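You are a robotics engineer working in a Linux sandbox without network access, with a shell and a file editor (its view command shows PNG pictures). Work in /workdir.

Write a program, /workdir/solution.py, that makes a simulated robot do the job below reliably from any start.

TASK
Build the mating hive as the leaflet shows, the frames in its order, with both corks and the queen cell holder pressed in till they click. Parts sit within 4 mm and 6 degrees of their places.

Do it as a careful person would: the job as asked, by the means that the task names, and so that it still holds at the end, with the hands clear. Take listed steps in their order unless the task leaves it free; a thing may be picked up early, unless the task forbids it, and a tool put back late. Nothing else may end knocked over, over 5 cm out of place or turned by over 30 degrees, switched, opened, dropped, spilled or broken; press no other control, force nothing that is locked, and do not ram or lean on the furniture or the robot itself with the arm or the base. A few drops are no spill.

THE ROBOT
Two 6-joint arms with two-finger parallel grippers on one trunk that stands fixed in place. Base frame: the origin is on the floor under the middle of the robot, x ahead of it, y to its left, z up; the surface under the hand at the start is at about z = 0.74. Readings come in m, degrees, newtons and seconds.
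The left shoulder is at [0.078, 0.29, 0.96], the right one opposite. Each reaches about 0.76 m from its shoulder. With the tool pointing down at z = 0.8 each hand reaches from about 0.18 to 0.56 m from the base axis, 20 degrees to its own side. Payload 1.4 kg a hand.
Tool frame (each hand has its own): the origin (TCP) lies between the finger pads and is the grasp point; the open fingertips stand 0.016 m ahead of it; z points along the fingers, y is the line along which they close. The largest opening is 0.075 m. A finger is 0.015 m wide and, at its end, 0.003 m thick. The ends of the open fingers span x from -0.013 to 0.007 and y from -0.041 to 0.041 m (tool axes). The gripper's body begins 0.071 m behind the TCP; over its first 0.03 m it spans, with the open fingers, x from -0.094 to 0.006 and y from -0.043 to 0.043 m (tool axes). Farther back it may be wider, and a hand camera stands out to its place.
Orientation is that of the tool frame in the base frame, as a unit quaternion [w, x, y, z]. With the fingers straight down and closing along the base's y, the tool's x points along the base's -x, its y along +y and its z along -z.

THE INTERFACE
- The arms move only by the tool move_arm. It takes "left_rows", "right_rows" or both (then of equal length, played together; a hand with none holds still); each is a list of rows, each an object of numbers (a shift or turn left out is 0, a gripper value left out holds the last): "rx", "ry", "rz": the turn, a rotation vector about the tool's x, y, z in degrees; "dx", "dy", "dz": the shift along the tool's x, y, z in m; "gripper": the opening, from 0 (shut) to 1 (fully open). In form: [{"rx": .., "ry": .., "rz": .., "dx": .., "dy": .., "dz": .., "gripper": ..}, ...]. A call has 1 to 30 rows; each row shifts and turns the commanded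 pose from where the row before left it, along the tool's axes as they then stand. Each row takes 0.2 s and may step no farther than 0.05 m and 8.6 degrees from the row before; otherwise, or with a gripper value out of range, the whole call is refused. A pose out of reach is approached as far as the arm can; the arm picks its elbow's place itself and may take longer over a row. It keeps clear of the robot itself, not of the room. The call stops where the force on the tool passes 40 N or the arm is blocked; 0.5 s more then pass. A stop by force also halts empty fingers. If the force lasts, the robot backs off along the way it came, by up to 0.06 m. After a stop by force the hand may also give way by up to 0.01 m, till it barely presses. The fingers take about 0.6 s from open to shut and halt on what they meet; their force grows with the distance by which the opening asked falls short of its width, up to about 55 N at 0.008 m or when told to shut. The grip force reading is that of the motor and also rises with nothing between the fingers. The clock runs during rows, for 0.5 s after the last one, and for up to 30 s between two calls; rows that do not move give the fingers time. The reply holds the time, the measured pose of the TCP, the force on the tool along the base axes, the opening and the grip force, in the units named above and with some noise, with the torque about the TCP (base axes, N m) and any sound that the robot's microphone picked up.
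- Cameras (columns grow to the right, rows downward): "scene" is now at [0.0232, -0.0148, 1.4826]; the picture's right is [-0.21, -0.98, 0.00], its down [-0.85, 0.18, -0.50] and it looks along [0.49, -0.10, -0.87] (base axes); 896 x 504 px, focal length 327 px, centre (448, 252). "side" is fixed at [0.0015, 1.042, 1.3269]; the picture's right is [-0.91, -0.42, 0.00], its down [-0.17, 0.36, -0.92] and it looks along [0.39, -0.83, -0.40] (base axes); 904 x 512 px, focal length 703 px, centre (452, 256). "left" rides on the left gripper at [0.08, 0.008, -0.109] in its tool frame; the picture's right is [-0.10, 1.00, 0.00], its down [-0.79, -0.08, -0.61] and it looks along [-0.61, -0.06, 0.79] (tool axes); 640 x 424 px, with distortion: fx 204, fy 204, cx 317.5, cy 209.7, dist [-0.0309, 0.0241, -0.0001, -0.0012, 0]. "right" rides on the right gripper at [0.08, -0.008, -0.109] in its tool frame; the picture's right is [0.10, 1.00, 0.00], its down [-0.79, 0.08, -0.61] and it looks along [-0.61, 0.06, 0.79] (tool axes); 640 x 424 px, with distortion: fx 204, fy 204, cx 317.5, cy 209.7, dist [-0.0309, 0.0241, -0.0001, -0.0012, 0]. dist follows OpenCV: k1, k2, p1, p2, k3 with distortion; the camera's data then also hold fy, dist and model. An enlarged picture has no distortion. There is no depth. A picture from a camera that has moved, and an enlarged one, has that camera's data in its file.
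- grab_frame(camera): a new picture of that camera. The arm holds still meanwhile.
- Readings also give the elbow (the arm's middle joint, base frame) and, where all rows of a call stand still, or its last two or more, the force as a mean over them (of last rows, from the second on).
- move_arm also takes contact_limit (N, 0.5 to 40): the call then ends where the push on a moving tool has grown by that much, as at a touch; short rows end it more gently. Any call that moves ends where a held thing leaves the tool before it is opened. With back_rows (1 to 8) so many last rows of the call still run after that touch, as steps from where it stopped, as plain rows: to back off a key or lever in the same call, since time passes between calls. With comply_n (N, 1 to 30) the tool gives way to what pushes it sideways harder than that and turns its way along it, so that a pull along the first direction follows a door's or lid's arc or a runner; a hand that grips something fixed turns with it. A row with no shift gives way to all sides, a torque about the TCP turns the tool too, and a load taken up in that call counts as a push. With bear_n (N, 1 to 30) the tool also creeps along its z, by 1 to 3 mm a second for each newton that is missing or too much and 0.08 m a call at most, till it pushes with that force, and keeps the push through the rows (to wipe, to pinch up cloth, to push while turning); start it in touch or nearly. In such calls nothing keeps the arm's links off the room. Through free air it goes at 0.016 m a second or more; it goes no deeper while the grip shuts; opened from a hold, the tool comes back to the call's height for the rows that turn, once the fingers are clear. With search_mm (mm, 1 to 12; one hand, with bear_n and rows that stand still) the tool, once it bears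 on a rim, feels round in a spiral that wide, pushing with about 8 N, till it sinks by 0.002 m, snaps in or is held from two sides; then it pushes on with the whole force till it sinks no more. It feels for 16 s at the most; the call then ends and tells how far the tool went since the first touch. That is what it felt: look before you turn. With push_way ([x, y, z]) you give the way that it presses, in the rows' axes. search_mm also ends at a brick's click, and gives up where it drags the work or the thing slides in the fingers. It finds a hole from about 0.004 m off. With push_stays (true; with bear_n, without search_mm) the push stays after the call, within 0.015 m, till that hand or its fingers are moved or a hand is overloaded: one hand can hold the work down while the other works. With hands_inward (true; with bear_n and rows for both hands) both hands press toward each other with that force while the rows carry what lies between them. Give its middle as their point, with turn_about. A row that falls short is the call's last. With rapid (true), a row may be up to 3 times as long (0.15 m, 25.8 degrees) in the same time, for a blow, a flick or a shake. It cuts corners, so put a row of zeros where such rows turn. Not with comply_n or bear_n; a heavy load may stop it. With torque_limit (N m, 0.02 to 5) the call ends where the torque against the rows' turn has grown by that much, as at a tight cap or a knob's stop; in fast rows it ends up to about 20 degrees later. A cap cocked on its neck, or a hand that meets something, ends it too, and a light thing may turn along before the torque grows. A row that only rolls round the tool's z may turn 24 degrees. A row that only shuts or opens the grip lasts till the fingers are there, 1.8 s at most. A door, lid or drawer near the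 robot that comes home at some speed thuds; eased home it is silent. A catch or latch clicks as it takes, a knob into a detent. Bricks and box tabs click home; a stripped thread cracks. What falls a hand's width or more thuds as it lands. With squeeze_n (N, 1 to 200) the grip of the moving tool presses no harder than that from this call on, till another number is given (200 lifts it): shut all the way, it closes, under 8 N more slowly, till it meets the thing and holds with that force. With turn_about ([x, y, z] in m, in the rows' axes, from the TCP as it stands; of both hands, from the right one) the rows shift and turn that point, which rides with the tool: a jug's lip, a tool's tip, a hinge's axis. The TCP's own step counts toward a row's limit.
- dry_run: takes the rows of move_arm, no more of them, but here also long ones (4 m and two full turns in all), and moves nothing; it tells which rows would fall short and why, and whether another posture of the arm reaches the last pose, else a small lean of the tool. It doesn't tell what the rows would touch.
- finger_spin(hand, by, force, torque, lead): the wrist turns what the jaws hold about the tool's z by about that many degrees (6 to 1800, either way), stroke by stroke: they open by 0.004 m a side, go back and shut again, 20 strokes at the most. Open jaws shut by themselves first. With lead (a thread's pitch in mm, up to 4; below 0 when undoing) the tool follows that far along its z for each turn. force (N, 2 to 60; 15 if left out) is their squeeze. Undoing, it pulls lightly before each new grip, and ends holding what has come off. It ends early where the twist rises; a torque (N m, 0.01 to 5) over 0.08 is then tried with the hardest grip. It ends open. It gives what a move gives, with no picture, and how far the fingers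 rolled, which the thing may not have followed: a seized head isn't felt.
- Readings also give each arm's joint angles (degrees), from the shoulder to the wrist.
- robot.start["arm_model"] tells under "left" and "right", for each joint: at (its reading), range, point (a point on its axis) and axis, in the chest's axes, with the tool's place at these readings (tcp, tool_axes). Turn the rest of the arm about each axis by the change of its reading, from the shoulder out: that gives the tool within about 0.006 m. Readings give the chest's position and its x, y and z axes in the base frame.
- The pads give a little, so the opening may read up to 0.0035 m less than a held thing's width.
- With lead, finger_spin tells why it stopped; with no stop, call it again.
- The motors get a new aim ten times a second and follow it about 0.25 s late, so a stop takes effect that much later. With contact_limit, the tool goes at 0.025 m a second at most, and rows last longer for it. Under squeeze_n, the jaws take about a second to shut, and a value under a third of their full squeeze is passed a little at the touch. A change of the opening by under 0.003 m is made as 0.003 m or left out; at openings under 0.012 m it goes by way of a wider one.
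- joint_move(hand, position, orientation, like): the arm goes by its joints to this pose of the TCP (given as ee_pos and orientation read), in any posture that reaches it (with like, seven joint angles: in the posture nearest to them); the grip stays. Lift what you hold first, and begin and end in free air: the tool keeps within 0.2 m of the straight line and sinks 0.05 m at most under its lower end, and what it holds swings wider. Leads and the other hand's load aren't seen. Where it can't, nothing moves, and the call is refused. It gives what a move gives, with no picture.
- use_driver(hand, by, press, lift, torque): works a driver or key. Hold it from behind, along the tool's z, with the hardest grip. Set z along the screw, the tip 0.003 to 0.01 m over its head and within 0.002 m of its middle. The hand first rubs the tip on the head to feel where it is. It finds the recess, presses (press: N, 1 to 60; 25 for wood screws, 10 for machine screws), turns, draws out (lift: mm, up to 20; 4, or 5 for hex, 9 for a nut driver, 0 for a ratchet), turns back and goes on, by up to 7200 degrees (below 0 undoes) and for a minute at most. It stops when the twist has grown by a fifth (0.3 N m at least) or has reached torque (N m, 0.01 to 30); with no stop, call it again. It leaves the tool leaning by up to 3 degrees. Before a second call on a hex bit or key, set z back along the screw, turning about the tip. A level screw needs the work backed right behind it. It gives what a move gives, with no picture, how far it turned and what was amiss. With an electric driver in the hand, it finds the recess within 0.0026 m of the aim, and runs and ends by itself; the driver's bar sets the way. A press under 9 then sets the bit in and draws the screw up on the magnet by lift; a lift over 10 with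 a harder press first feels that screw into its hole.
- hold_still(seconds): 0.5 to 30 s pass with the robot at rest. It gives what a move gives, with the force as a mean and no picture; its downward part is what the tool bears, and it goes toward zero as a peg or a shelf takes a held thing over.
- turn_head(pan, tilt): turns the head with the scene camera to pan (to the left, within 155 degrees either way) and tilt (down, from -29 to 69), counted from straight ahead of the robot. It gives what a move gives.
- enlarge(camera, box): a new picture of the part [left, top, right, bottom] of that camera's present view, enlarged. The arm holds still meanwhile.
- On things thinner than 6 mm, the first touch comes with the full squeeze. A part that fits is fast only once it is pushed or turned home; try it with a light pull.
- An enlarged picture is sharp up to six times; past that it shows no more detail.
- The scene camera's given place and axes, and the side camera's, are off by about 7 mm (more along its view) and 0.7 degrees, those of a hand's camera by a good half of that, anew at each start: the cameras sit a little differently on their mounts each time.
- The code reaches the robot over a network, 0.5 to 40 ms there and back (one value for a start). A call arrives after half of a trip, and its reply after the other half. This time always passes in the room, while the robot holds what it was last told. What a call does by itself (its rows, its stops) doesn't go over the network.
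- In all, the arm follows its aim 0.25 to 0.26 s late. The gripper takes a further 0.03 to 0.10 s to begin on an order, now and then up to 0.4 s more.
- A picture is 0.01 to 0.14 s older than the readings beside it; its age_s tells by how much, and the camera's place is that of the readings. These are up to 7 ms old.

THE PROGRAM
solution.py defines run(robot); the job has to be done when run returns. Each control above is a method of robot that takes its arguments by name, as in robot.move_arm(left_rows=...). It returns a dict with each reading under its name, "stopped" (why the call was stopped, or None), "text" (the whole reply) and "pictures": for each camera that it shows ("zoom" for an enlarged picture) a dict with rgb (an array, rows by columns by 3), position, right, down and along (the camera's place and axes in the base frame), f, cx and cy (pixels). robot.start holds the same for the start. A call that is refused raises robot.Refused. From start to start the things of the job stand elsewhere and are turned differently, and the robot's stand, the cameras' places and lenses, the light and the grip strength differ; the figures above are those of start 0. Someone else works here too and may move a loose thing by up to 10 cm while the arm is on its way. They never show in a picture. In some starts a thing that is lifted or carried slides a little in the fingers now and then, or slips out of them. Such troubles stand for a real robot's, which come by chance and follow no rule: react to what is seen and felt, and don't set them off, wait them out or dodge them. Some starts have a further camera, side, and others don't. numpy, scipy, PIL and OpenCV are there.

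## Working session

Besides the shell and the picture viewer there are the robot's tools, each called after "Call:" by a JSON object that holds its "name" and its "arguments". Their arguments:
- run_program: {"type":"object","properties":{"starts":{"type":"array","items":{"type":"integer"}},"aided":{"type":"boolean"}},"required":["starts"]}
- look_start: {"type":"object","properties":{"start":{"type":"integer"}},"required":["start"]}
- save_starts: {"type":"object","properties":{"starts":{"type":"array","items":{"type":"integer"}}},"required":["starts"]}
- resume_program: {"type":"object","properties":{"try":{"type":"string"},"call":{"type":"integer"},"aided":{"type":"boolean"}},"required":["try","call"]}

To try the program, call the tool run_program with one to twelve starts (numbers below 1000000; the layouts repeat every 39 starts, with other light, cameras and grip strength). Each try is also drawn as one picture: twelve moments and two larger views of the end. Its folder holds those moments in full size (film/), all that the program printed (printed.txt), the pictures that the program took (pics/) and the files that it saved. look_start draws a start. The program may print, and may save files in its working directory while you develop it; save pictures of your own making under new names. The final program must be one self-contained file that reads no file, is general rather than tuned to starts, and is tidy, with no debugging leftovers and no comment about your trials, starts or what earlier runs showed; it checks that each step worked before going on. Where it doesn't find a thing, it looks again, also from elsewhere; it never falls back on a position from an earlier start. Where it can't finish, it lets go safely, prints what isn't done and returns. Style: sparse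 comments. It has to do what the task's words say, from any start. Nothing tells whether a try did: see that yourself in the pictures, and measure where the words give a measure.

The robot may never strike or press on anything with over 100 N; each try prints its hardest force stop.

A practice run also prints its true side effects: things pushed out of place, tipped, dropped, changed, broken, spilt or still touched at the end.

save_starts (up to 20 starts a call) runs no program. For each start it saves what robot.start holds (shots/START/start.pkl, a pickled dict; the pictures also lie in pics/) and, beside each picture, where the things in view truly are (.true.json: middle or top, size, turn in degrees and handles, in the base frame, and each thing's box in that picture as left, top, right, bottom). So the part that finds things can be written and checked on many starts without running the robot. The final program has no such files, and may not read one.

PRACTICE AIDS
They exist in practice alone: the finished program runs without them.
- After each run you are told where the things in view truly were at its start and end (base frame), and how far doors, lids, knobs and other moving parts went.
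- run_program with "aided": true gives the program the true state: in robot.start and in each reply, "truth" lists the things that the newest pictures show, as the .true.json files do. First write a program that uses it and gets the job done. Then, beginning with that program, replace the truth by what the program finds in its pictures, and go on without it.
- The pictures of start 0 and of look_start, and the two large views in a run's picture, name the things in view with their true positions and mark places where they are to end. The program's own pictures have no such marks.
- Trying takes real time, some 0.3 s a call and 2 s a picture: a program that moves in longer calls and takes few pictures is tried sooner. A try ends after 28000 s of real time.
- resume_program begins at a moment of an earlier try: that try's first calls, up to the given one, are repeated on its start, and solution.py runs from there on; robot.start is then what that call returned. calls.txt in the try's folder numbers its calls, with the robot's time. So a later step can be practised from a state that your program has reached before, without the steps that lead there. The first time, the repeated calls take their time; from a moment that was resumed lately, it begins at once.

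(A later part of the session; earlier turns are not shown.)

```bash
cd /workdir; cat src/c_shapes.py src/d_see.py
```

```text
BOTH = (1, -1)


def span(s, a, b):
    return s * a, s * b


def hive_shape():
    solids = [block(280, 144, (0, 24), 'oak'), block((140, 168), 100, (8, 24), 'yellow')]
    for sx, sy in itertools.product(BOTH, BOTH):
        for xs, ys in (((115, 136), (48, 68)), ((110, 115), (62.6, 68)), ((110, 115), (42, 51.4)),
                       ((115, 119.4), (42, 48)), ((130.6, 136), (42, 48))):
            solids.append(block(span(sx, *xs), span(sy, *ys), (24, 128), 'oak'))
    return Shape(solids)


def board(xs, high, paint):
    """An upright board with a tapered foot."""
    (a, b), rings = xs, ((1.6, 0), (0, 3), (0, high))
    return Solid([(x, y, z) for d, z in rings for x in (a + d, b - d) for y in (d - 5, 5 - d)], paint)


def side_shape():
    solids = [board((-114, 114), 80, 'white')]
    for k in range(-4, 5):
        a, b = max(28 * k - 8.2, -114), min(28 * k + 8.2, 114)
        solids.append(slab([(a, 80), (b, 80), (b, 89.6), (b - 1.7, 92), (a + 1.7, 92), (a, 89.6)], 10, 'white'))
    return Shape(solids)


def end_shape(paint, half, low, high):
    solids = [block(95, 10, (high, 92), paint)] + ([board((-47.5, 47.5), low, paint)] if low else [])
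    for s in BOTH:
        xs = sorted(span(s, half, 47.5))
        solids += [block(xs, 10, (low, high), paint) if low else board(xs, high, paint),
                   block(span(s, 18.8, 24), (-9.6, -5), (0, 36), 'steel'), block(span(s, 14, 24), (-12.4, -9.6), (0, 36), 'steel')]
    return Shape(solids)


def slide_shape(paint, holes):
    plate = slab([(s * x, z) for x, z in ((16, 0), (18, 2), (18, 62)) for s in BOTH], 3, paint)
    return Shape([plate, block(13.8, (-18.5, -1.5), (46, 62), paint)], [bore(*hole, 3) for hole in holes])


def frame_shape(paint, body):
    return Shape([block(span(s, 51, 62), 10, (68, 80), paint) for s in BOTH] + body)


def comb_frame(paint, comb, thick):
    return frame_shape(paint, [block(102, 15, (68, 80), paint), block(88, 14.8, (0, 6), 'pine'), block(76, thick, (6, 68), comb)]
                       + [block(span(s, 38, 44), 14.8, (6, 68), 'pine') for s in BOTH])


def feeder_shape():
    return frame_shape('green', [block(78, 14, (0, 3), 'green')] + [
        b for s in BOTH for b in (block(span(s, 42, 51), 15, (68, 80), 'green'), block(84, span(s, 7, 10), (0, 80), 'green'),
                                  block(span(s, 39, 42), 14, (0, 80), 'green'))])


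def rack_shape():
    solids = [block(128, 296, (0, 6.5), 'pine')]
    for s in BOTH:
        solids += [block(span(s, 52, 62), 296, (67, 80), 'pine')]
        solids += [block(span(s, 52, 62), span(t, 133, 148), (6.5, 67), 'pine') for t in BOTH]
        solids += [block(span(s, 52, 62), (36 * k - 9, 36 * k + 9), (80, 84), 'pine') for k in range(-3, 4)]
    return Shape(solids)


def stand_shape():
    solids = [block(243, (-26.5, 118), (0, 8), 'pine')]
    for s, t in itertools.product(BOTH, BOTH):
        solids += [block((62 * s + 31 * u, 62 * s + 45 * u), span(t, 5.8, 11.8), (8, 30), 'oak') for u in BOTH]
        solids += [block(span(s, 63, 77), (y + 5.8 * t, y + 11.8 * t), (8, 30), 'oak') for y in (50, 98)]
    return Shape(solids)


def tray_shape():
    solids = [block(235, 44, (0, 8), 'pine'), block((-117.5, -67.5), 44, (8, 28), 'pine')]
    solids += [block((x - 16, x + 16), span(s, 1.8, 9), (8, 32), 'pine') for x in (40.5, 94.5) for s in BOTH]
    return Shape(solids, [peg(-92.5, 0, ((14.2, 27), (14.2, 28.05)), 'hole')])


def crown_shape():
    solids = [block(218, 124, (0, 6), 'pine')]
    for s in BOTH:
        solids += [block(span(s, 109, 130), 82, (0, 6), 'pine'), peg(42 * s, 0, ((13.6, 6), (13.6, 22)), 'knob'),
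                   peg(42 * s, 0, ((18, 22), (18, 27)), 'knob')]
    return Shape(solids, [peg(x, 0, ((d, 1), (d, 6.05)), 'hole') for x, d in ((-84, 16), (0, 13.7), (84, 16))])


def roof_shape():
    return Shape([beam([(0, 53), (0, 48), (83 * s, 23), (83 * s, 18)], (-149, 149), 'slate') for s in BOTH]
                 + [block(297, 20, (48, 72), 'ridge'),
                    beam([(-78, 0), (78, 0), (78, 19), (0, 48), (-78, 19)], (-144, 144), 'ridge')])


def cork_shape():
    return Shape([peg(0, 0, ((14, 0), (14, 5.8)), 'cork'), peg(0, 0, ((24, 5.8), (24, 20.8)), 'cork')])


def holder_shape():
    return Shape([peg(0, 0, ((21.6, 0), (21.6, 15.4)), 'orange'), peg(0, 0, ((12, -5.6), (12, 0)), 'orange'),
                  peg(0, 0, ((9.7, -5.6), (8, -18.6), (3, -23)), 'cell')])


def leaflet_shape():
    return Shape([beam([(0, 4), (1, 3), (146, 267), (145, 268)], (-210, 210), 'paper')])


SHAPES = {
    'hive': hive_shape(), 'rack': rack_shape(), 'stand': stand_shape(), 'tray': tray_shape(), 'leaflet': leaflet_shape(),
    'side wall': side_shape(), 'entrance wall': end_shape('yellow', 13, 0, 8), 'vent wall': end_shape('green', 11, 14, 40),
    'entrance slide': slide_shape('scarlet', [(-6, 5, 7), (6, 5, 7)]), 'feeder': feeder_shape(),
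    'vent slide': slide_shape('blue', itertools.product((-7, 0, 7), (18.5, 26.5, 34.5), [3])),
    'honey frame': comb_frame('yellow', 'wax', 18), 'dark frame': comb_frame('red', 'comb', 18),
    'wax frame': comb_frame('white', 'wax', 3),
    'dummy': frame_shape('blue', [block(102, 15, (68, 80), 'blue'), block(88, 8.6, (0, 68), 'blue')]),
    'crown board': crown_shape(), 'cork': cork_shape(), 'holder': holder_shape(), 'roof': roof_shape(),
}


# ---------------------------------------------------------------- pictures

TABLE_Z = 0.74
BANDS = (7, 11, 17)
TONE = np.array([[0.25, 0.25, 0.25], [1.0, -1.0, 0.0], [0.4, 0.4, -0.8]], np.float32)


def tone(rgb):
    """Brightness and two colour axes, on a log scale."""
    return np.log(np.asarray(rgb, np.float32) + 25) @ TONE.T


class View:
    """A picture without distortion and the pose of its camera (x right, y down, z along)."""

    def __init__(self, pic):
        self.f, self.c = float(pic['f']), np.array([pic['cx'], pic['cy']], float) - 0.5
        self.rgb = np.ascontiguousarray(pic['rgb'], np.uint8)
        if pic.get('dist') is not None:
            K = np.array([[self.f, 0, self.c[0]], [0, self.f, self.c[1]], [0, 0, 1]])
            self.rgb = cv2.undistort(self.rgb, K, np.array(pic['dist'], float))
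        self.size = np.array(self.rgb.shape[1::-1])
        self.told = tool_pose(pic['position'], pic['along'], np.array(pic['down'], float))
        self.T, self.close = self.told, bool(self.told[2, 3] < 1.3)
        self.soft = cv2.GaussianBlur(self.rgb.astype(np.float32), (0, 0), 0.8)

    def pixels(self, local):
        return local[..., :2] / np.maximum(local[..., 2:], 1e-3) * self.f + self.c

    def project(self, pts):
        return self.pixels(carry(inv(self.T), pts))

    def rays(self, uv):
        uv = np.asarray(uv, float)
        return np.concatenate([(uv - self.c) / self.f, np.ones(uv.shape[:-1] + (1,))], -1)

    def on_level(self, uv, z):
        d = self.rays(uv) @ self.T[:3, :3].T
        return self.T[:3, 3] + d * ((z - self.T[2, 3]) / d[..., 2:])

    def inside(self, uv, rim=3):
        return np.all((uv >= rim) & (uv <= self.size - 1 - rim), -1)

    def cast(self, uv, things):
        """What the rays through these pixels meet first: depth, index of the thing, index of the paint, expected tone."""
        rays = self.rays(uv)
        depth, who = np.full(len(uv), np.inf), np.full(len(uv), -1)
        paint, up = np.zeros(len(uv), int), np.ones(len(uv))
        for k, thing in enumerate(things):
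            M = inv(self.T) @ thing.T
            shape = thing.shape
            local = carry(M, shape.corners)
            px = self.pixels(local)
            low, high = np.minimum.reduceat(px, shape.first[:-1]), np.maximum.reduceat(px, shape.first[:-1])
            ahead = np.maximum.reduceat(local[:, 2], shape.first[:-1]) > 0.01
            some = np.flatnonzero(np.all((uv >= px.min(0)) & (uv <= px.max(0)), 1))
            if not len(some):
                continue
            u, v = uv[some].T
            eye, dirs = inv(M)[:3, 3], rays[some] @ M[:3, :3]
            for j in np.flatnonzero(ahead & np.all((high >= 0) & (low <= self.size), 1)):
                pick = np.flatnonzero((u >= low[j, 0]) & (u <= high[j, 0]) & (v >= low[j, 1]) & (v <= high[j, 1]))
                if not len(pick):
                    continue
                solid = shape.solids[j]
                slope = dirs[pick] @ solid.planes[:, :3].T
                t = -(solid.planes[:, :3] @ eye + solid.planes[:, 3]) / np.where(slope == 0, 1e-12, slope)
                enter = np.where(slope < 0, t, -np.inf)
                face, near = enter.argmax(1), enter.max(1)
                hit = (near < np.where(slope >= 0, t, np.inf).min(1)) & (near > 0) & (near < depth[some[pick]])
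                i = some[pick[hit]]
                depth[i], who[i], paint[i] = near[hit], k, solid.paint
                up[i] = solid.planes[face[hit], :3] @ thing.T[2, :3]
        up = np.clip(up, -0.3, 1)[:, None]
        return depth, who, paint, TONES[paint, 0] * up + TONES[paint, 1] * (1 - up)


class Edges:
    """The visible edge points of some things in a view, and how well the picture fits them at each offset."""

    def __init__(self, view, things, hiders, reach, most):
        self.view = view
        rows = []
        for k, thing in enumerate(things):
            s, M = thing.shape, inv(view.T) @ thing.T
            sight = inv(M)[:3, 3] - s.pts
            f1, f2 = [np.sum(sight * n, 1) / np.linalg.norm(sight, axis=1) for n in (s.n1, s.n2)]
            local = carry(M, s.pts)
            uv = view.pixels(local)
            along = view.pixels(local + 0.1 * MM * s.dirs @ M[:3, :3].T) - uv
            pace = np.linalg.norm(along, axis=1) * 10 + 1e-9
            i = np.flatnonzero(np.where(s.smooth, f1 * f2 < 0, np.maximum(f1, f2) > 0.06) & (local[:, 2] > 0.02) & view.inside(uv, 4)
                               & (s.rank < pace / 2.5))
            rank = s.rank[i] / pace[i]
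            i = i[np.argsort(rank)[:most]]
            rows.append((np.full(len(i), k), i, local[i], uv[i], along[i] * 10 / pace[i, None]))
        who, index, local, uv, along = [np.concatenate(c) for c in zip(*rows)]
        normal = along[:, ::-1] * [-1, 1]
        n = len(uv)
        self.uv = uv
        if not n:
            return
        probes = np.vstack([uv] + [uv + s * d * normal for d in (1.6,) + BANDS * view.close for s in (-1, 1)])
        depth, hit, _, colour = view.cast(probes, list(things) + list(hiders))
        depth, hit, colour = depth.reshape(-1, n), hit.reshape(-1, n), colour.reshape(-1, n, 3)
        step = colour[2] - colour[1]
        size = np.linalg.norm(step, axis=1)
        jump = np.abs(np.minimum(depth[1], 9) - np.minimum(depth[2], 9)) > 0.008
        clear = (depth[0] > local[:, 2] - 0.6 * MM) & np.all((depth[1:3] > local[:, 2] - 0.01) | (hit[1:3] == who), 0)
        same = (hit[3:].reshape(-1, 2, n) == hit[1:3]) & (hit[1:3] >= 0) & (np.abs(colour[3:].reshape(-1, 2, n, 3) - colour[1:3]).max(-1) < 0.01)
        ahead = view.rays(uv) @ view.T[2, :3] < -0.1
        blind = view.close & np.any(hit[1:3] < 0, 0) & ~(ahead & np.all(np.abs(view.on_level(uv, TABLE_Z)[:, :2] - (0.45, -0.2)) < (0.3, 0.6), 1))
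        keep = clear & ((size > 0.06) | jump) & (carry(view.T, local)[:, 2] > TABLE_Z - 0.02)
        self.who, self.index, self.local = who[keep], index[keep], local[keep]
        self.uv, self.normal, self.along = uv[keep], normal[keep], along[keep]
        self.step, self.flat = (step * ~blind[:, None])[keep], np.cumprod(same, 0).sum(0)[:, keep]
        self.trust = np.clip(size / 0.25 + 0.6 * jump * view.close, 0.3, 1)[keep]
        self.reach = int(reach)
        if len(self.uv):
            self.measure()

    def measure(self):
        t = np.arange(-self.reach - 3, self.reach + 4, dtype=np.float32)
        line = (self.uv[:, None] + t[:, None] * self.normal[:, None]).astype(np.float32)
        strip = 0
        for s in (-1.5, 0, 1.5):
            m = line + (s * self.along[:, None]).astype(np.float32)
            strip = strip + cv2.remap(self.view.soft, m[..., 0], m[..., 1], cv2.INTER_LINEAR, borderMode=cv2.BORDER_REPLICATE) / 3
        shade = tone(strip)
        self.slope = np.linalg.norm(strip[:, 4:-2] - strip[:, 2:-4], axis=2)
        step = shade[:, 5:-1] - shade[:, 1:-5]
        size = np.linalg.norm(step, axis=2)
        want = self.step[:, None] + X * np.clip(step[..., :1] - self.step[:, None, :1], -0.25, 0.25) * self.view.close
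        agree = np.sum(step * want, 2) / (size * np.linalg.norm(want, axis=2) + 1e-6)
        want = np.linalg.norm(self.step, axis=1)[:, None]
        agree = np.where(want > 0.06, 0.08 + 0.92 * np.clip(agree + 0.1, 0, 1) ** 2, 0.7)
        peak = self.slope >= ndimage.maximum_filter1d(self.slope, 3, axis=1)
        peak[:, [0, -1]] = False
        half = 0.03 + 0.25 * want
        clutter = np.zeros(self.slope.shape, np.float32)
        for k, band in enumerate(BANDS):
            for s, flat in zip((-1, 1), self.flat):
                kernel = (s * np.arange(-band, band + 1) > 3) & (np.abs(np.arange(-band, band + 1)) < band - 1)
                clutter = np.maximum(clutter, cv2.dilate(self.slope, kernel[None].astype(np.uint8)) * (flat == k + 1)[:, None])
        self.score = peak * agree * size ** 2 / (size ** 2 + half ** 2) * self.slope / (self.slope + 5) / (1 + (clutter / (0.6 * self.slope + 6)) ** 2)

    def pull(self):
        """How far each point moves across its edge (pixels) per metre that it shifts in the room."""
        z = self.local[:, 2:]
        g = np.hstack([self.normal, -np.sum(self.normal * self.local[:, :2], 1, keepdims=True) / z]) * self.view.f / z
        return g @ self.view.T[:3, :3].T

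    def match(self, offset, width):
        """The best edge near the given offsets: its offset and score."""
        t = np.arange(-self.reach, self.reach + 1)
        rows = np.arange(len(offset))
        k = np.clip((self.score / (1 + ((t - offset[:, None]) / width) ** 2)).argmax(1), 1, len(t) - 2)
        a, b, c = [self.slope[rows, k + d] for d in (-1, 0, 1)]
        return t[k] + np.clip((a - c) / np.minimum(2 * (a - 2 * b + c), -1e-6), -0.6, 0.6), self.score[rows, k]


def leeway(mm, degrees, axes=None):
    """The ways (shift, turn) in which a pose may be off, as columns of one standard deviation."""
    R = np.eye(3) if axes is None else axes[:3, :3]
    sigma = np.r_[np.broadcast_to(mm, 3) * MM, np.radians(np.broadcast_to(degrees, 3))]
    return (np.kron(np.eye(2), R) * sigma)[:, sigma > 0]


def motion(twist, pivot):
    R = rot(twist[3:])
    return pose(pivot + twist[:3] - R @ pivot, R)


class Unknown:
    """Things, or cameras, that are off by one common rigid motion about a pivot."""

    def __init__(self, members, pivot, ways):
        self.members, self.pivot, self.ways = list(members), np.array(pivot, float), ways
        self.start = [m.T for m in members]
        self.x, self.doubt = np.zeros(ways.shape[1]), ways @ ways.T

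    def leave(self, member):
        kept = [(m, T) for m, T in zip(self.members, self.start) if m is not member]
        self.members, self.start = [m for m, _ in kept], [T for _, T in kept]

    def set(self, x):
        self.x = x
        M = motion(self.ways @ x, self.pivot)
        for m, T in zip(self.members, self.start):
            m.T = M @ T

    def effect(self, edges, things):
        g, pts = edges.pull(), carry(edges.view.T, edges.local)
        J = np.hstack([g, np.cross(pts - self.pivot - self.ways[:3] @ self.x, g)]) @ self.ways
        if edges.view in self.members:
            return -J
        return J * np.isin(edges.who, [k for k, t in enumerate(things) if t in self.members])[:, None]


def hunt(sets, J, x, rng):
    """A wide search for the unknowns, on the edge scores at hand."""
    reach = max(e.reach for e in sets)
    score = np.vstack([np.pad(e.score * e.trust[:, None], ((0, 0), (reach - e.reach,) * 2)) for e in sets]).astype(np.float32)
    rows = np.arange(len(score))[:, None] * (2 * reach + 1)
    strength, basis = np.linalg.eigh(J.T @ J / len(J))
    strength = np.sqrt(np.maximum(strength, 1e-9))
    tries = rng.standard_normal((len(x), 1500)) * rng.uniform(0.2, 1.4, 1500) - x[:, None]
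    tries[:, 0] = 0
    width = max(1.5, reach / 5)
    while True:
        wide = cv2.GaussianBlur(cv2.dilate(score, np.ones((1, 2 * int(width / 2) + 1))), (0, 1), width / 2)
        wide -= 0.7 * wide.mean(1, keepdims=True)
        wide[:, [0, -1]] = 0
        k = np.clip(J.astype(np.float32) @ tries.astype(np.float32) + (reach + 0.5), 0, 2 * reach).astype(np.int32)
        worth = wide.ravel()[k + rows].sum(0) / (len(J) + 25) - 0.002 * np.sum((tries + x[:, None]) ** 2, 0)
        best = tries[:, np.argsort(-worth)[:24]]
        if width < 1.2:
            return best[:, 0]
        spread = np.minimum(0.45 * width / strength, 0.5)[:, None]
        tries = np.tile(best, 25) + basis @ (spread * rng.standard_normal((len(x), 600)) * rng.uniform(0.2, 1, 600))
        tries[:, :24] = best
        width *= 0.75


def merit_of(shares):
    shares = np.array(list(shares.values())).reshape(-1, 2)
    return shares[:, 0] @ shares[:, 1] / (shares[:, 1].sum() + 8)


def fit(views, things, hiders, unknowns, most=500, wide=True, tries=1):
    """Moves the unknowns till the things' edges lie on the pictures' edges. Returns each thing's share of matched edge."""
    results, start = [], [u.x for u in unknowns]
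    for seed in range(tries):
        for u, x in zip(unknowns, start):
            u.set(x)
        shares = descend(views, things, hiders, unknowns, most, wide and seed != 1, np.random.default_rng(seed))
        results.append((merit_of(shares) - 0.004 * sum(u.x @ u.x for u in unknowns), shares, [(u.x, u.doubt) for u in unknowns]))
        if results[-1][0] > 0.75:
            break
    _, shares, states = max(results, key=lambda r: r[0])
    for u, (x, u.doubt) in zip(unknowns, states):
        u.set(x)
    return shares


def descend(views, things, hiders, unknowns, most, wide, rng):
    cuts = np.cumsum([len(u.x) for u in unknowns])[:-1]
    share = {t: (0.0, 0) for t in things}
    for stage in range(0 if wide else 1, 3 if things else 0):
        sets = [Edges(v, things, hiders, 6, most // 2 if stage == 0 else most) for v in views]
        sets = [e for e in sets if len(e.uv) > 4]
        if not sets:
            break
        Js = [np.hstack([u.effect(e, things) for u in unknowns]) for e in sets]
        J, x = np.vstack(Js), np.concatenate([u.x for u in unknowns])
        dx = np.zeros(len(x))
        if stage == 0:
            for e, Je in zip(sets, Js):
                e.reach = int(np.clip(2.5 * np.percentile(np.linalg.norm(Je, axis=1), 85), 6, 90))
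                e.measure()
            dx = hunt(sets, J, x, rng)
        trust = np.concatenate([e.trust for e in sets])
        for width in (2.5, 1.8, 1.2, 1.0, 1.0):
            found, score = np.hstack([e.match(Je @ dx, 1.5 * width) for e, Je in zip(sets, Js)])
            miss = found - J @ dx
            w = 0.6 * trust * score / (1 + (miss / width) ** 2) ** 2
            H = (J.T * w) @ J + np.eye(len(x))
            dx = dx + np.linalg.solve(H, J.T @ (w * miss) - x - dx)
        spread = np.linalg.inv(H)
        for u, i in zip(unknowns, np.split(np.arange(len(x)), cuts)):
            u.set((x + dx)[i])
            u.doubt = u.ways @ spread[np.ix_(i, i)] @ u.ways.T
        who = np.concatenate([e.who for e in sets])
        good = np.minimum(score / 0.4, 1) * (np.abs(found - J @ dx) < 1.6)
        share = {t: (np.sum((good * trust)[who == k]) / (np.sum(trust[who == k]) + 1e-6), int(np.sum(who == k)))
                 for k, t in enumerate(things)}
    return share


def mosaic(pics):
    """One picture made of enlarged tiles of the same camera."""
    f = pics[0]['f']
    boxes = np.array([np.array([-p['cx'], -p['cy'], p['rgb'].shape[1] - p['cx'], p['rgb'].shape[0] - p['cy']]) * f / p['f'] for p in pics])
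    low, high = np.ceil(boxes[:, :2].min(0)), np.floor(boxes[:, 2:].max(0))
    size = tuple(int(v) for v in high - low)
    rgb = np.zeros(size[::-1] + (3,), np.uint8)
    for p, box in zip(pics, boxes):
        k = f / p['f']
        M = np.column_stack([k * np.eye(2), box[:2] - low + (k - 1) / 2])
        cv2.warpAffine(p['rgb'], M, size, rgb, cv2.INTER_CUBIC, cv2.BORDER_TRANSPARENT)
    return View({**pics[0], 'rgb': rgb, 'cx': -low[0], 'cy': -low[1]})
```

```bash
cd /workdir; cat src/a_kin.py; cat z_debug.py
```

```text
"""Builds the mating hive: finds the parts by fitting their shapes to the pictures and sets them in by sight and feel."""
import collections
import contextlib
import functools
import itertools

import cv2
import numpy as np
from scipy import ndimage
from scipy.optimize import linear_sum_assignment
from scipy.spatial import ConvexHull
from scipy.spatial.transform import Rotation

MM = 1e-3
X, Y, Z = np.eye(3)
HANDS = ('left', 'right')
SIDE = {'left': 1.0, 'right': -1.0}
RNG = np.random.default_rng(0)


# ---------------------------------------------------------------- poses

def unit(v):
    v = np.asarray(v, float)
    return v / max(np.linalg.norm(v), 1e-12)


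def rot(vec):
    return cv2.Rodrigues(np.asarray(vec, float).reshape(3, 1))[0]


def rotvec(R):
    return Rotation.from_matrix(R[:3, :3]).as_rotvec()


def pose(p=(0, 0, 0), R=None):
    T = np.eye(4)
    T[:3, 3] = p
    if R is not None:
        T[:3, :3] = R[:3, :3]
    return T


def at(x=0.0, y=0.0, z=0.0):
    """A shift given in millimetres."""
    return pose((x * MM, y * MM, z * MM))


def turn(axis, degrees):
    return pose(R=rot(unit(axis) * np.radians(degrees)))


def inv(T):
    return pose(-T[:3, :3].T @ T[:3, 3], T[:3, :3].T)


def carry(T, pts):
    return np.asarray(pts) @ T[:3, :3].T + T[:3, 3]


def shifted(T, d):
    return pose(T[:3, 3] + d, T)


def yaw_of(T):
    return np.degrees(np.arctan2(T[1, 0], T[0, 0]))


def gap(A, B):
    """Distance (m) and angle (degrees) between two poses."""
    c = (np.sum(A[:3, :3] * B[:3, :3]) - 1) / 2
    return np.linalg.norm(A[:3, 3] - B[:3, 3]), np.degrees(np.arccos(np.clip(c, -1, 1)))


def blend(A, B, s):
    return pose(A[:3, 3] * (1 - s) + B[:3, 3] * s, A[:3, :3] @ rot(s * rotvec(inv(A) @ B)))


def tool_pose(p, z, y):
    z = unit(z)
    y = unit(y - z * np.dot(y, z))
    return pose(p, np.column_stack([np.cross(y, z), y, z]))


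# ---------------------------------------------------------------- arms

UPPER, FORE, BEND, LINK = 0.264, 0.25224, np.radians(13.76), 0.074
WRIST = np.array([0.044, 0.0, 0.1663])
SHOULDER_Z = 0.96
Q_LOW = np.array([-148.0, -88, 2, -88, 2, -118])
Q_HIGH = np.array([173.0, 118, 175, 88, 178, 118])


def arm_base(hand):
    return np.array([0.06, 0.3 * SIDE[hand], SHOULDER_Z])


def arm_chain(hand, q):
    """Tool poses and the joints' points and axes for joint angles q (n by 6, degrees)."""
    a = np.radians(np.atleast_2d(q))
    m = SIDE[hand]
    az = -m * a[:, 0]
    e = np.stack([np.cos(az), np.sin(az), 0 * az], 1)
    s = np.stack([-np.sin(az), np.cos(az), 0 * az], 1)

    def lean(t):
        return e * np.sin(t)[:, None] + Z * np.cos(t)[:, None]

    shoulder = arm_base(hand) + 0.02 * e
    elbow = shoulder + UPPER * lean(a[:, 1])
    pitch = elbow + FORE * lean(a[:, 1] + a[:, 2] - BEND)
    link = lean(a[:, 1] + a[:, 2] + a[:, 3])
    wrist = pitch + LINK * link
    swing = (m * (a[:, 4] - np.pi / 2))[:, None]
    z = link * np.cos(swing) + s * np.sin(swing)
    y0 = s * np.cos(swing) - link * np.sin(swing)
    x0 = np.cross(y0, z)
    roll = (-m * a[:, 5])[:, None]
    x = x0 * np.cos(roll) + y0 * np.sin(roll)
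    T = np.tile(np.eye(4), (len(a), 1, 1))
    T[:, :3, 0], T[:, :3, 1], T[:, :3, 2] = x, np.cross(z, x), z
    T[:, :3, 3] = wrist + T[:, :3, :3] @ WRIST
    points = np.stack([arm_base(hand) + 0 * e, shoulder, elbow, pitch, wrist, wrist], 1)
    axes = np.stack([-m * Z + 0 * e, s, s, s, -m * x0, -m * z], 1)
    return T, points, axes


def arm_solve(hand, T):
    """Joint angles for tool poses T (n by 4 by 4), and the reach that is left (mm)."""
    T = np.asarray(T).reshape(-1, 4, 4)
    m = SIDE[hand]
    w = T[:, :3, 3] - T[:, :3, :3] @ WRIST - arm_base(hand)
    az = np.arctan2(w[:, 1], w[:, 0])
    e = np.stack([np.cos(az), np.sin(az), 0 * az], 1)
    s = np.stack([-np.sin(az), np.cos(az), 0 * az], 1)
    z = T[:, :3, 2]
    swing = np.arcsin(np.clip(np.sum(z * s, 1), -1, 1))
    total = np.arctan2(np.sum(z * e, 1), z[:, 2]) % (2 * np.pi)
    link = e * np.sin(total)[:, None] + Z * np.cos(total)[:, None]
    r = np.hypot(w[:, 0], w[:, 1]) - 0.02 - LINK * np.sin(total)
    h = w[:, 2] - LINK * np.cos(total)
    span = np.hypot(r, h)
    bend = np.arccos(np.clip((span ** 2 - UPPER ** 2 - FORE ** 2) / (2 * UPPER * FORE), -1, 1))
    q2 = np.arctan2(r, h) - np.arctan2(FORE * np.sin(bend), UPPER + FORE * np.cos(bend))
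    y0 = s * np.cos(swing)[:, None] - link * np.sin(swing)[:, None]
    x = T[:, :3, 0]
    roll = np.arctan2(np.sum(x * y0, 1), np.sum(x * np.cross(y0, z), 1))
    q = np.degrees(np.stack([-m * az, q2, bend + BEND, total - q2 - bend - BEND, m * swing + np.pi / 2, -m * roll], 1))
    return q, (UPPER + FORE - span) / MM


class Chain:
    """An arm's kinematics, with what pictures have shown of its errors: joint offsets, joint play, a shift and a drift."""

    SPREAD = np.repeat([2.2, 0.4, 0.008, 0.0015], [6, 6, 3, 3])
    FADES = np.repeat([False, True, False, True], [6, 6, 3, 3])

    def __init__(self, hand):
        self.hand = hand
        self.error, self.doubt = np.zeros(18), np.diag(self.SPREAD ** 2)

    @property
    def offset(self):
        return self.error[:6] + self.error[6:12]

    @property
    def shift(self):
        return self.error[12:15] + self.error[15:]

    def forward(self, q):
        """True tool poses and joint points for joint readings."""
        T, points, _ = arm_chain(self.hand, q + self.offset)
        T[:, :3, 3] += self.shift
        return T, points + self.shift

    def solve(self, T):
        """Joint readings for true tool poses, and the room left to the limits (below 0: out of reach)."""
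        q, spare = arm_solve(self.hand, pose(-self.shift) @ np.asarray(T))
        q = q - self.offset
        bend = np.radians(q[:, 2]) - BEND
        stretch = np.sign(bend) * (1 - np.cos(bend / 2)) * (UPPER + FORE) / MM
        return q, np.min([np.minimum(q - Q_LOW, Q_HIGH - q).min(1), spare + 2, stretch], 0)

    def effect(self, q):
        """How the errors shift and turn the tool."""
        T, points, axes = [a[0] for a in arm_chain(self.hand, q + self.offset)]
        J = np.radians(np.hstack([np.cross(axes, T[:3, 3] - points), axes]).T)
        return np.hstack([J, J, np.eye(6, 3), np.eye(6, 3)])

    def travel(self, degrees):
        keep = np.where(self.FADES, np.exp(-degrees / 60), 1)
        self.error = keep * self.error
        self.doubt = self.doubt * np.outer(keep, keep) + np.diag(self.SPREAD ** 2 * (1 - keep ** 2 + 0.04 * self.FADES))

    def ways(self, q):
        H = self.effect(q)
        return np.linalg.cholesky(H @ self.doubt @ H.T)

    def learn(self, q, T, doubt):
        """Takes in that the tool is truly at T, give or take doubt."""
        H = self.effect(q)
        K = self.doubt @ H.T @ np.linalg.inv(H @ self.doubt @ H.T)
        for _ in range(3):
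            now = self.forward(q)[0][0]
            self.error = self.error + K @ np.r_[T[:3, 3] - now[:3, 3], rotvec(T @ inv(now))]
        self.doubt = self.doubt - K @ H @ self.doubt + K @ doubt @ K.T


# ======== dev only
import pickle, time, os, sys, traceback
from PIL import Image
np.set_printoptions(precision=1, suppress=True, linewidth=200)
LOG = open('log.txt', 'w'); T00 = time.time()
class Spy:
    def __init__(s, robot): s.r = robot; s.n = 0; s.start = robot.start; s.Refused = robot.Refused; s.last = robot.start
    def __getattr__(s, k):
        def f(**kw):
            if time.time() - T00 > CAP: raise TimeoutError
            s.n += 1
            try: r = getattr(s.r, k)(**kw)
            except s.Refused as e: log('SNAG REFUSED', k, str(e)[:200]); raise
            if 'clock' in r and k not in ('enlarge', 'grab_frame'): s.last = r
            if r.get('truth'): s.truth = r['truth']
            if r.get('stopped'): log('STOPPED', r['stopped'])
            t = r.get('text', '')
            if 'bear_n' in kw: log('BEAR', {k: v for k, v in kw.items() if 'rows' not in k}, [ln[:400] for ln in t.split('\n') if not ln.startswith(('left_', 'right_', 'chest', 'head', 'clock'))])
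            else:
                for ln in t.split('\n'):
                    if any(w in ln.lower() for w in ('sound', 'click', 'thud', 'heard', 'short', 'crack')): log('TEXT', ln[:200])
            return r
        return f
def log(*a): print('%4d' % SPY.n, *a, file=LOG, flush=True)
def draw(v, things, hiders=(), most=1500):
    im = v.rgb.copy()
    e = Edges(v, things, hiders, 4, most)
    if len(e.uv):
        f, s = e.match(np.zeros(len(e.uv)), 2)
        for (u, w), ok in zip(np.round(e.uv).astype(int), (np.abs(f) < 1.6) & (s > 0.15)):
            im[w:w + 2, u:u + 2] = (0, 255, 255) if ok else (255, 0, 255)
    return im
def d6(A, B):
    D = inv(A) @ B
    return np.r_[D[:3, 3] * 1e3, np.degrees(rotvec(D))]
def w6(A, B): return np.r_[(B - A)[:3, 3] * 1e3, np.degrees(rotvec(B @ inv(A)))]
def wrap(cls, name, before=None, after=None):
    f = getattr(cls, name)
    def g(*a, **k):
        try: c = before(*a, **k) if before else None
        except Exception as e: log('DEBUGERR', name, repr(e)); c = None
        r = f(*a, **k)
        try:
            if after: after(c, r, *a, **k)
        except Exception as e: log('DEBUGERR', name, repr(e))
        return r
    setattr(cls, name, g)
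def _pic(c, r, arm, *a, **k): arm.lastview = r
wrap(Arm, 'picture', after=_pic)
TN = {'feeder': 'frame feeder', 'dark frame': 'dark comb frame', 'wax frame': 'wax sheet frame', 'dummy': 'dummy board', 'roof': 'hive roof'}
def truth_line(b, ts):
    out = ''
    tr = SPY.truth['things'] if isinstance(SPY.truth, dict) else SPY.truth
    for t in ts:
        if t is None: continue
        c = [(np.linalg.norm(np.array(e['centre']) - t.centre), e) for e in tr if 'centre' in e and TN.get(t.name, t.name) == e.get('name')]
        if c:
            d, e = min(c, key=lambda x: x[0]); out += ' T:%s%s' % (t.name[:4], ((t.centre - e['centre']) * 1e3).round())
    return out
def _b(b, arm, pts, target=None, *a, **k): return arm.T, arm.G, target and target.T, time.process_time(), state(b), (arm.hand, pts, target and b.world.things.index(target), a, k)
def _a(c, r, b, arm, pts, target=None, *a, **k):
    sh = r; held = r.get(arm.load, (0, 0))
    s = 'look %s f%d arm%s m%.2f' % (arm.hand[0], arm.lastview.f, w6(c[0], arm.T), merit_of(sh) if sh else -1)
    if target is not None: s += ' | %s %.2f/%d %s' % (target.name, *sh.get(target, (0, 0)), w6(c[2], target.T))
    if arm.load is not None: s += ' | held %.2f/%d %s' % (*held, d6(c[1], arm.G))
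    if getattr(SPY.__dict__.get('truth'), '__len__', None): s += truth_line(b, [arm.load, target])
    bad = ['%s %.2f/%d' % (t.name, *v) for t, v in sh.items() if v[0] < 0.3 and v[1] >= 40 and t is not target and t is not arm.load]
    log(s, *(['BAD'] + bad if bad else []), '%.1fs' % (time.process_time() - c[3]))
    Image.fromarray(draw(arm.lastview, [t for t in b.world.known() if t.name != 'leaflet'], gripper(arm.T, arm.width) + gripper(arm.other.T, arm.other.width))).save('o%04d.jpg' % SPY.n, quality=80)
    pickle.dump(dict(st=c[4], args=c[5], after=state(b), pic={**arm.lastview.pic, 'rgb': cv2.imencode('.png', arm.lastview.rgb)[1]}), open('l%04d.pkl' % SPY.n, 'wb'))
wrap(Builder, 'look', _b, _a)
wrap(View, '__init__', after=lambda c, r, v, pic: setattr(v, 'pic', {k: pic[k] for k in ('f', 'cx', 'cy', 'position', 'along', 'down')}))
def _g(c, r, arm, T, *a, **k): log('  glide', arm.hand[0], 'err', w6(T, arm.T), 'F', arm.force)
wrap(Arm, 'glide', after=_g)
wrap(Arm, 'grip', after=lambda c, r, arm, *w: log('  grip', arm.hand[0], np.array(w) * 1e3, '->%.1f' % (arm.width * 1e3)))
wrap(Builder, 'go', lambda *a: time.process_time(), lambda c, r, b, arm, q, *a: log('  go', arm.hand[0], q.round(0), 'qerr', arm.q - q, 'sag', arm.sag, '%.1fs' % (time.process_time() - c)))
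wrap(Arm, 'bear', lambda arm, *a, **k: arm.T, lambda c, r, arm, *a, **k: log('  bear moved', w6(c, arm.T), 'F', arm.force, 'tool z', arm.T[:3, 2], 'w %.1f' % (arm.width * 1e3)))
def note(name):
    wrap(Builder, name, lambda b, *a: log('NOTE', name, *[getattr(x, 'name', getattr(x, 'hand', '')) for x in a], *[x.centre * 1e3 for x in a if isinstance(x, Thing)], *[x for x in a if isinstance(x, list) and len(x) < 3]))
for _n in ('fetch', 'shove', 'scan', 'press', 'put_aside', 'hand_over', 'set_down', 'finish', 'prepare'): note(_n)
wrap(Slider, 'best', after=lambda c, p, sl, *a: log('NOTE slide', p.kind, p.cost, p.chain and p.chain.hand, p.S is not None and w6(sl.thing.T, p.S)))
def _cf(b, arm, part, place): log('  before confirm', w6(place(), part.T)); return place
wrap(Builder, 'confirm', _cf)
def _se(c, r, w, view, *a, **k):
    log('NOTE search', [(t.name, t.centre * 1e3, t.T[2, :3], t.sure) for t in w.things if t not in c], 'missing', w.missing())
    Image.fromarray(draw(view, w.known(), most=400)).save('s%04d.jpg' % SPY.n, quality=85)
wrap(World, 'search', lambda w, *a, **k: list(w.things), _se)
def _p(c, p, pl, starts):
    if np.isfinite(p.cost):
        G = p.hold.G; log('PLAN', pl.name, p.chain.hand, p.kind, '%.1f' % p.cost, carry(G, [0, 0, .008]) * 1e3, 'xyz'[np.abs(G[:3, 1]).argmax()], 'z', G[:3, 2], 'S', p.S[:3, 3] * 1e3, '%.1fs' % (time.process_time() - c))
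    else: log('PLAN', pl.name, 'NONE', [len(h) for h in starts.values()])
wrap(Planner, 'plan', lambda *a: time.process_time(), _p)
wrap(Builder, 'insert', after=lambda c, r, b, arm, *a: log('INSERTED', 'clicked' * arm.clicked))
wrap(Arm, 'find_fingers', lambda arm: arm.eye, lambda c, r, arm: log('fingers', r, d6(c, arm.eye)))
def _rv(c, r, w, view):
    log('REVIEW missing', w.missing(), [(t.name, t.centre * 1e3) for t in w.known() if t not in c or gap(c[t], t.T)[0] > 0.002])
    Image.fromarray(draw(view, w.known(), most=400)).save('r%04d.jpg' % SPY.n, quality=85)
wrap(World, 'review', lambda w, v: {t: t.T for t in w.known()}, _rv)
wrap(Builder, 'recover', lambda b: log('RECOVER'))
def _sn(s, *a):
    Exception.__init__(s, *a); log('SNAG', *a, [f.name for f in traceback.extract_stack() if f.name not in ('g', '_sn', 'persist')][-5:])
Snag.__init__ = _sn
def state(b):
    w = b.world; idx = {id(t): i for i, t in enumerate(w.things)}
    return pickle.dumps(dict(things=[{**{k: v for k, v in t.__dict__.items() if k not in ('shape', 'base')}, 'base': idx.get(id(t.base))} for t in w.things],
              platform=w.platform.T, world={k: v for k, v in w.__dict__.items() if k not in ('things', 'platform')}, builder={k: v for k, v in b.__dict__.items() if k not in ('robot', 'world', 'arms', 'tried')},
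              arms=[{**{k: v for k, v in a.__dict__.items() if k not in ('robot', 'other', 'load', 'lastview', 'view', 'hold', 'source')}, 'load': idx.get(id(a.load)), 'hold': a.hold.__dict__ if a.load else None} for a in b.arms]))
def save(b, tag):
    pickle.dump(dict(st=state(b), lens={h: {**b.robot.start['pictures'][h]} for h in HANDS}, n=SPY.n, tag=tag), open('ck_%s.pkl' % tag, 'wb'))
def restore(b, st):
    st = pickle.loads(st); w = b.world; w.things = []
    for d in st['things']:
        t = Thing(d['name'], SHAPES[d['name']]); t.__dict__.update(d); w.things.append(t)
    for t in w.things: t.base = None if t.base is None else w.things[t.base]
    w.platform.T = st.get('platform', np.eye(4)); w.__dict__.update(st['world']); b.__dict__.update(st['builder'])
    for a, d in zip(b.arms, st['arms']):
        a.__dict__.update(d)
        if a.load is not None: a.load = w.things[a.load]; a.hold = Holds(**a.hold)
def load(robot, st):
    robot.start = {**robot.start, 'pictures': st['lens']}
    b = Builder(robot); restore(b, st['st'])
    for a in b.arms: a.note(robot.start)
    return b
def run(robot):
    global SPY
    skip = SKIP + PER.get(tuple(robot.start['left_ee_pos']), [])
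    SPY = robot = Spy(robot)
    try:
        if CKPT:
            st = pickle.loads(CKPT); SPY.n = st['n']; b = load(robot, st); first = int(st['tag'])
        else:
            b = Builder(robot); b.begin(); first = -1; log('platform', w6(np.eye(4), b.world.platform.T), [a.shift * 1e3 for a in b.arms])
        if first < 0:
            save(b, '-1')
            try: b.persist(b.prepare)
            except Snag as e: log('SKIPPED prepare', e)
        for k, (name, local) in enumerate(STEPS):
            if k < first or k > LAST or k in skip: continue
            save(b, '%02d' % k); log('STEP', k, name, 'real %.0fs clock %.0f' % (time.time() - T00, SPY.last['clock']))
            try: b.persist(b.step, name, local)
            except Snag as e:
                if any(a.load for a in b.arms) or 'wall' in name or 'crown' in name: raise
                log('SKIPPED', name, e); print('SKIPPED', name)
        save(b, '%02d' % (LAST + 1))
    except Exception as e:
        log('FAILED', traceback.format_exc()[-900:]); save(b, 'fail'); print('FAILED', repr(e)[:200])
    if time.time() - T00 < CAP: b.finish()
    log('END real %.0fs' % (time.time() - T00), [(t.name, t.centre * 1e3) for t in b.world.known() if t.name in ('hive', 'roof')])
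```

```bash
cd /workdir; ls runs | tail -30; ls runs/016_start12 | grep -v '^[lo][0-9]' | head -40; grep -h -i "out of reach\|short" runs/01[3-6]_*/log.txt | cut -c1-220 | sed 's/^ *[0-9]* //' | sed 's/[0-9.]\+/N/g' | sort | uniq -c | sort -rn | head -20; grep -c "out of reach" runs/01[3-6]_*/log.txt | grep -v ":0"
```

```text
014_start2
014_start3
014_start5
014_start6
014_start8
014_start9
015_start0
015_start1
015_start10
015_start14
015_start16
015_start18
015_start2
015_start3
015_start4
015_start5
015_start6
015_start9
016_start0
016_start1
016_start10
016_start11
016_start12
016_start13
016_start14
016_start18
016_start5
016_start7
016_start8
016_start9
calls.txt
ck_-1.pkl
ck_00.pkl
ck_fail.pkl
film
film.png
log.txt
pics
printed.txt
r0059.jpg
r0085.jpg
r0113.jpg
r0143.jpg
r0180.jpg
s0012.jpg
s0059.jpg
s0085.jpg
s0113.jpg
s0143.jpg
s0180.jpg
s0182.jpg
s0184.jpg
s0190.jpg
s0195.jpg
s0198.jpg
solution.py
     16 TEXT left hand out of reach, approached as far as the arm can: row N (row N: joint N at its end (N is at the shoulder); short by N m and N degrees)
     15 TEXT left hand out of reach, approached as far as the arm can: row N (row N: the arm would meet the robot's body; short by N m and N degrees)
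      3 TEXT left hand out of reach, approached as far as the arm can: row N (row N: the arm can't take that pose from this posture; short by N m and N degrees)
      2 TEXT right hand out of reach, approached as far as the arm can: row N (row N: the arm would meet the robot's body; short by N m and N degrees)
      1 TEXT right hand out of reach, approached as far as the arm can: row N (row N: the arm can't take that pose from this posture; short by N m and N degrees)
      1 TEXT right hand out of reach, approached as far as the arm can: row N (row N: joint N at its end (N is at the shoulder); short by N m and N degrees)
      1 SNAG out of reach of the right arm ['run', 'step', 'advance', 'insert', 'reach']
      1 SKIPPED holder out of reach of the right arm
runs/014_start0/log.txt:1
runs/014_start9/log.txt:2
runs/015_start6/log.txt:1
runs/016_start12/log.txt:33
runs/016_start8/log.txt:3
```

```bash
cd /workdir; cat lg.sh; cat t_look.py; cat t_tmp.py | head -40; cat ed.py; cat build.py
```

```text
#!/bin/bash
# lg.sh run [from to] : summary, or details between call numbers
if [ -z "$2" ]; then grep -E 'STEP|SNAG|DEBUGERR|REVIEW|INSERTED|STOPPED|TEXT|SKIPPED|END|NOTE|BEAR|FAILED|Error' runs/$1/log.txt | sed -E 's/np.float64//g; s/([0-9]\.[0-9]{4})[0-9]+/\1/g; s/array//g' | cut -c1-${W:-170}
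else awk -v a=$2 -v b=$3 '$1>=a && $1<=b' runs/$1/log.txt | sed -E 's/ +/ /g; s/\[ /[/g; s/ \]/]/g; s/-0\. /0 /g; s/-0\.\]/0]/g; s/\. / /g; s/ [0-9.]+s$//' | cut -c1-${W:-170}; fi
exec(open('dev2.py').read())
zs=open('z_debug.py').read()
exec(zs[zs.index('def d6'):zs.index('def wrap')]);exec(zs[zs.index('def restore'):zs.index('def load(')])
class R:
    start=pickle.load(open('shots/3/start.pkl','rb'))
def getlook(path,after=False):
    d=pickle.load(open(path,'rb'));b=Builder(R);restore(b,d['after' if after else 'st'])
    pic={**d['pic'],'rgb':cv2.imdecode(d['pic']['rgb'],1)}
    arm=b.arms[HANDS.index(d['args'][0])];v=View(pic);v.T=arm.T@arm.eye
    return b,arm,v,d
def L(run,n,after=True): return getlook('runs/%s/l%04d.pkl'%(run,n),after)
def crop(rgb,x,y,w,h,k=4): return cv2.resize(rgb[y:y+h,x:x+w],None,fx=k,fy=k,interpolation=cv2.INTER_CUBIC)
exec(open('t_look.py').read())
np.set_printoptions(precision=1,suppress=True,linewidth=200)
for s in sys.argv[1].split(','):
    run='015_start'+s; out=[]
    for f in sorted(glob.glob('runs/%s/l*.pkl'%run)):
        d=pickle.load(open(f,'rb')); st=pickle.loads(d['st']); k=d['args'][2]
        if k is None or st['things'][k]['name']!='cork' or any(a['load'] is not None for a in st['arms']) or st['things'][k]['base'] is not None: continue
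        b,arm,v,d=getlook(f); part=b.world.things[k]
        if abs(part.T[2,2])<0.95: continue
        def picture(pts,least=250): arm.view=v; v.T=arm.T@arm.eye; return v
        arm.picture=picture
        z=part.T[2,2]
        try: b.see_part(arm,part,0.45,True); r=''
        except Snag: r='snag'
        out.append('%s:%+.0f>%+.0f%s'%(f[-8:-4],z,part.T[2,2],r))
    print(s,' '.join(out),flush=True)
def sub(f,a,b):
    f=f if '.' in f else next(x for x in __import__('glob').glob('src/%s_*.py'%f))
    s=open(f).read(); assert s.count(a)==1,(f,s.count(a),a); open(f,'w').write(s.replace(a,b))
def between(f,a,b,new):
    f=f if '.' in f else next(x for x in __import__('glob').glob('src/%s_*.py'%f))
    s=open(f).read(); i=s.index(a); j=s.index(b,i+1) if b else len(s); open(f,'w').write(s[:i]+new+s[j:])
"""build.py [final] | [last=N] [skip=a,b] [ck=path] [extra=file]"""
import sys,glob,zlib,base64
a=dict(x.split('=') if '=' in x else (x,1) for x in sys.argv[1:])
s=''.join(open(f).read() for f in sorted(glob.glob('src/[a-x]_*.py')))
if 'final' not in a:
    s+=open('z_debug.py').read()
    s+='\nLAST=%s\nSKIP=[%s]\n'%(a.get('last',99),a.get('skip',''))
    s+='CAP=%s\n'%a.get('cap',5400)
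    import pickle
    s+='PER=%r\n'%{tuple(pickle.load(open('shots/%s/start.pkl'%k,'rb'))['left_ee_pos']):v for k,v in eval(a.get('per','{}')).items()}
    if 'ck' in a:
        import pickle
        st=pickle.load(open(a['ck'],'rb'))
        for h in st['lens']: st['lens'][h]['rgb']=st['lens'][h]['rgb']*0
        print('resume at call',st['n'])
        s+='import zlib,base64\nCKPT=zlib.decompress(base64.b85decode(%r))\n'%base64.b85encode(zlib.compress(pickle.dumps(st)))
    else: s+='CKPT=None\n'
    if 'extra' in a: s+=open(a['extra']).read()
compile(s,'solution.py','exec')
open('solution.py','w').write(s)
```

```bash
cd /workdir; for r in 014_start0 014_start9 015_start6 016_start8 016_start12; do echo == $r; grep -A1 "hand out of reach" runs/$r/log.txt | grep -v '^--' | sed -E 's/hand out of reach, approached as far as the arm can: //; s/ +/ /g' | cut -c1-190 | head -24; done; head -c 1500 runs/016_start12/calls.txt
```

```text
== 014_start0
 262 TEXT left row 7 (row 7: joint 4 at its end (1 is at the shoulder); short by 0.008 m and 1.0 degrees)
 262 go l [-110. 0. 65. 85. 90. 0.] qerr [ 51.5 26. -42.6 2.6 26.4 7.4] 0.1s
== 014_start9
 371 TEXT right row 12 (row 12: joint 4 at its end (1 is at the shoulder); short by 0.011 m and 2.0 degrees)
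 371 go r [-110. 0. 65. 85. 90. 0.] qerr [ 32.7 -10.8 -1.1 0.2 32.4 -2.6] 0.2s
== 015_start6
1087 TEXT right row 20 (row 20: the arm can't take that pose from this posture; short by 0.008 m and 1.0 degrees)
1088 go r [ 4. 53. 35. 86. 61. 89.] qerr [-1.9 1.5 -6.4 -0.2 1. -2.5] 0.3s
== 016_start8
 69 TEXT right row 5 (row 5: the arm would meet the robot's body; short by 0.007 m and 0.0 degrees)
 69 glide r err [ 2.8 -1.6 10.2 0. 0.6 0.6] F [-0.1 -0.6 0.4]
 94 TEXT right row 5 (row 5: the arm would meet the robot's body; short by 0.006 m and 1.0 degrees)
 94 glide r err [ 1.2 -3.7 12.3 0.2 1. 0.6] F [0.4 0.5 0.5]
== 016_start12
 42 TEXT left row 5 (row 5: the arm would meet the robot's body; short by 0.006 m and 0.0 degrees)
 42 glide l err [ 1.7 4.2 6.6 0.1 0. -0. ] F [-1.7 3.4 1.1]
 67 TEXT left row 3 (row 3: the arm would meet the robot's body; short by 0.005 m and 0.0 degrees)
 67 glide l err [ 2.1 14.4 13.4 -0.6 0.3 0.4] F [-1.9 5.8 1.2]
 77 TEXT left row 18 (row 18: joint 4 at its end (1 is at the shoulder); short by 0.016 m and 3.0 degrees)
 77 go l [-110. 0. 65. 85. 90. 0.] qerr [ 12.6 8.6 -14.9 2.6 -0.3 2.6] sag [-12.1 -8.3 15.9 -5.4 0.7 -1.2] 0.2s
 91 TEXT left row 8 (row 8: the arm would meet the robot's body; short by 0.005 m and 1.0 degrees)
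 91 go l [ 65. 44. 96. 2. 61. -15.] qerr [ 0.5 -0.7 2.9 -1.9 0.4 0.3] sag [-8.5 4.8 -8.3 -0.4 0.1 3.8] 0.0s
 93 TEXT left row 4 (row 4: the arm would meet the robot's body; short by 0.004 m and 1.0 degrees)
 93 glide l err [-2.5 -1.9 1.7 -0.9 0.2 -0.1] F [ 1.5 0.7 -0.2]
 95 TEXT left row 1 (row 1: the arm would meet the robot's body; short by 0.007 m and 0.0 degrees)
 95 glide l err [ 3.3 15.4 20.8 -1.1 0. 0.6] F [ 1.1 -0.2 1. ]
 105 TEXT left row 3 (row 3: joint 4 at its end (1 is at the shoulder); short by 0.023 m and 3.0 degrees)
 105 go l [-110. 0. 65. 85. 90. 0.] qerr [ 52.6 37.1 -46.1 2.3 -9.9 -4.4] sag [-61.2 -31.9 37. -1.4 10.4 7.7] 0.2s
 119 TEXT left row 6 (row 6: the arm would meet the robot's body; short by 0.017 m and 1.0 degrees)
 119 go l [ 66. 44. 94. 5. 61. -16.] qerr [ -3.8 -23.6 26.5 1.3 1.8 -7.1] sag [-49.7 40.1 -54.6 3.2 3.4 29.2] 0.1s
 121 TEXT left row 1 (row 1: the arm would meet the robot's body; short by 0.006 m and 0.0 degrees)
 122 TEXT left row 1 (row 1: the arm would meet the robot's body; short by 0.003 m and 0.0 degrees)
 122 glide l err [-13.9 116. 40.4 2.8 -3.5 -0.9] F [-1.9 2.7 1.4]
 124 TEXT left row 1 (row 1: the arm would meet the robot's body; short by 0.007 m and 0.0 degrees)
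 124 glide l err [ -6.2 134.8 60.6 3.1 -3.3 -0.5] F [-1. 2.4 1.5]
 132 TEXT left row 7 (row 7: the arm can't take that pose from this posture; short by 0.029 m and 3.0 degrees)
 133 TEXT left row 1 (row 1: the arm can't take that pose from this posture; short by 0.033 m and 3.0 degrees)
 134 TEXT left row 1 (row 1: the arm can't take that pose from this posture; short by 0.034 m and 3.0 degrees)
1 1.6 s move_arm
2 3.2 s move_arm
3 9.7 s move_arm
4 13.7 s move_arm
5 17.4 s move_arm
6 18.6 s turn_head
7 18.7 s enlarge
8 18.7 s enlarge
9 18.8 s enlarge
10 18.9 s enlarge
11 18.9 s enlarge
12 19.0 s enlarge
13 45.4 s move_arm
14 50.2 s move_arm
15 54.8 s move_arm
16 54.8 s enlarge
17 54.9 s enlarge
18 59.8 s move_arm
19 59.8 s enlarge
20 64.6 s move_arm
21 64.7 s enlarge
22 70.9 s move_arm
23 75.7 s move_arm
24 76.6 s move_arm
25 81.3 s move_arm
26 85.8 s move_arm
27 85.9 s enlarge
28 86.0 s enlarge
29 90.6 s move_arm
30 90.7 s enlarge
31 95.2 s move_arm
32 95.2 s enlarge
33 106.9 s move_arm
34 111.0 s move_arm
35 112.2 s move_arm
36 117.9 s move_arm
37 123.3 s move_arm
38 128.6 s move_arm
39 128.6 s enlarge
40 133.3 s move_arm
41 133.3 s enlarge
42 135.2 s move_arm
43 135.2 s enlarge
44 136.4 s move_arm
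45 136.5 s enlarge
46 137.7 s move_arm
47 137.7 s enlarge
48 138.8 s move_arm
49 141.0 s move_arm
50 146.5 s move_arm
51 151.8 s move_arm
52 156.9 s move_arm
53 158.0 s turn_head
54 158.0 s enlarge
55 158.1 s enlarge
56 158.1 s enlarge
57 158.2 s enlarge
58 158.2 s enlarge
59 158.3 s enlarge
60 162.1 s move_arm
61 167.5 s move_arm
62 172.7 s move_arm
63 177.8 s move_arm
64 177.8 s enlarge
65 182.7 s move_arm
66 182.7 s enlarge
67 184.1 s move_arm
68 184.1 s enlarge
69 185.2 s move_arm
70 185.3 s enlarge
71 186.4 s move_arm
72 186.4 s enlarge
73 187.6 s move_arm
74 189.9 s move_arm
75 195.4 s move_arm
76 200.9 s move_arm
77 205.0 s move_arm
78 207.2 s move_arm
79 208.2 s t
```

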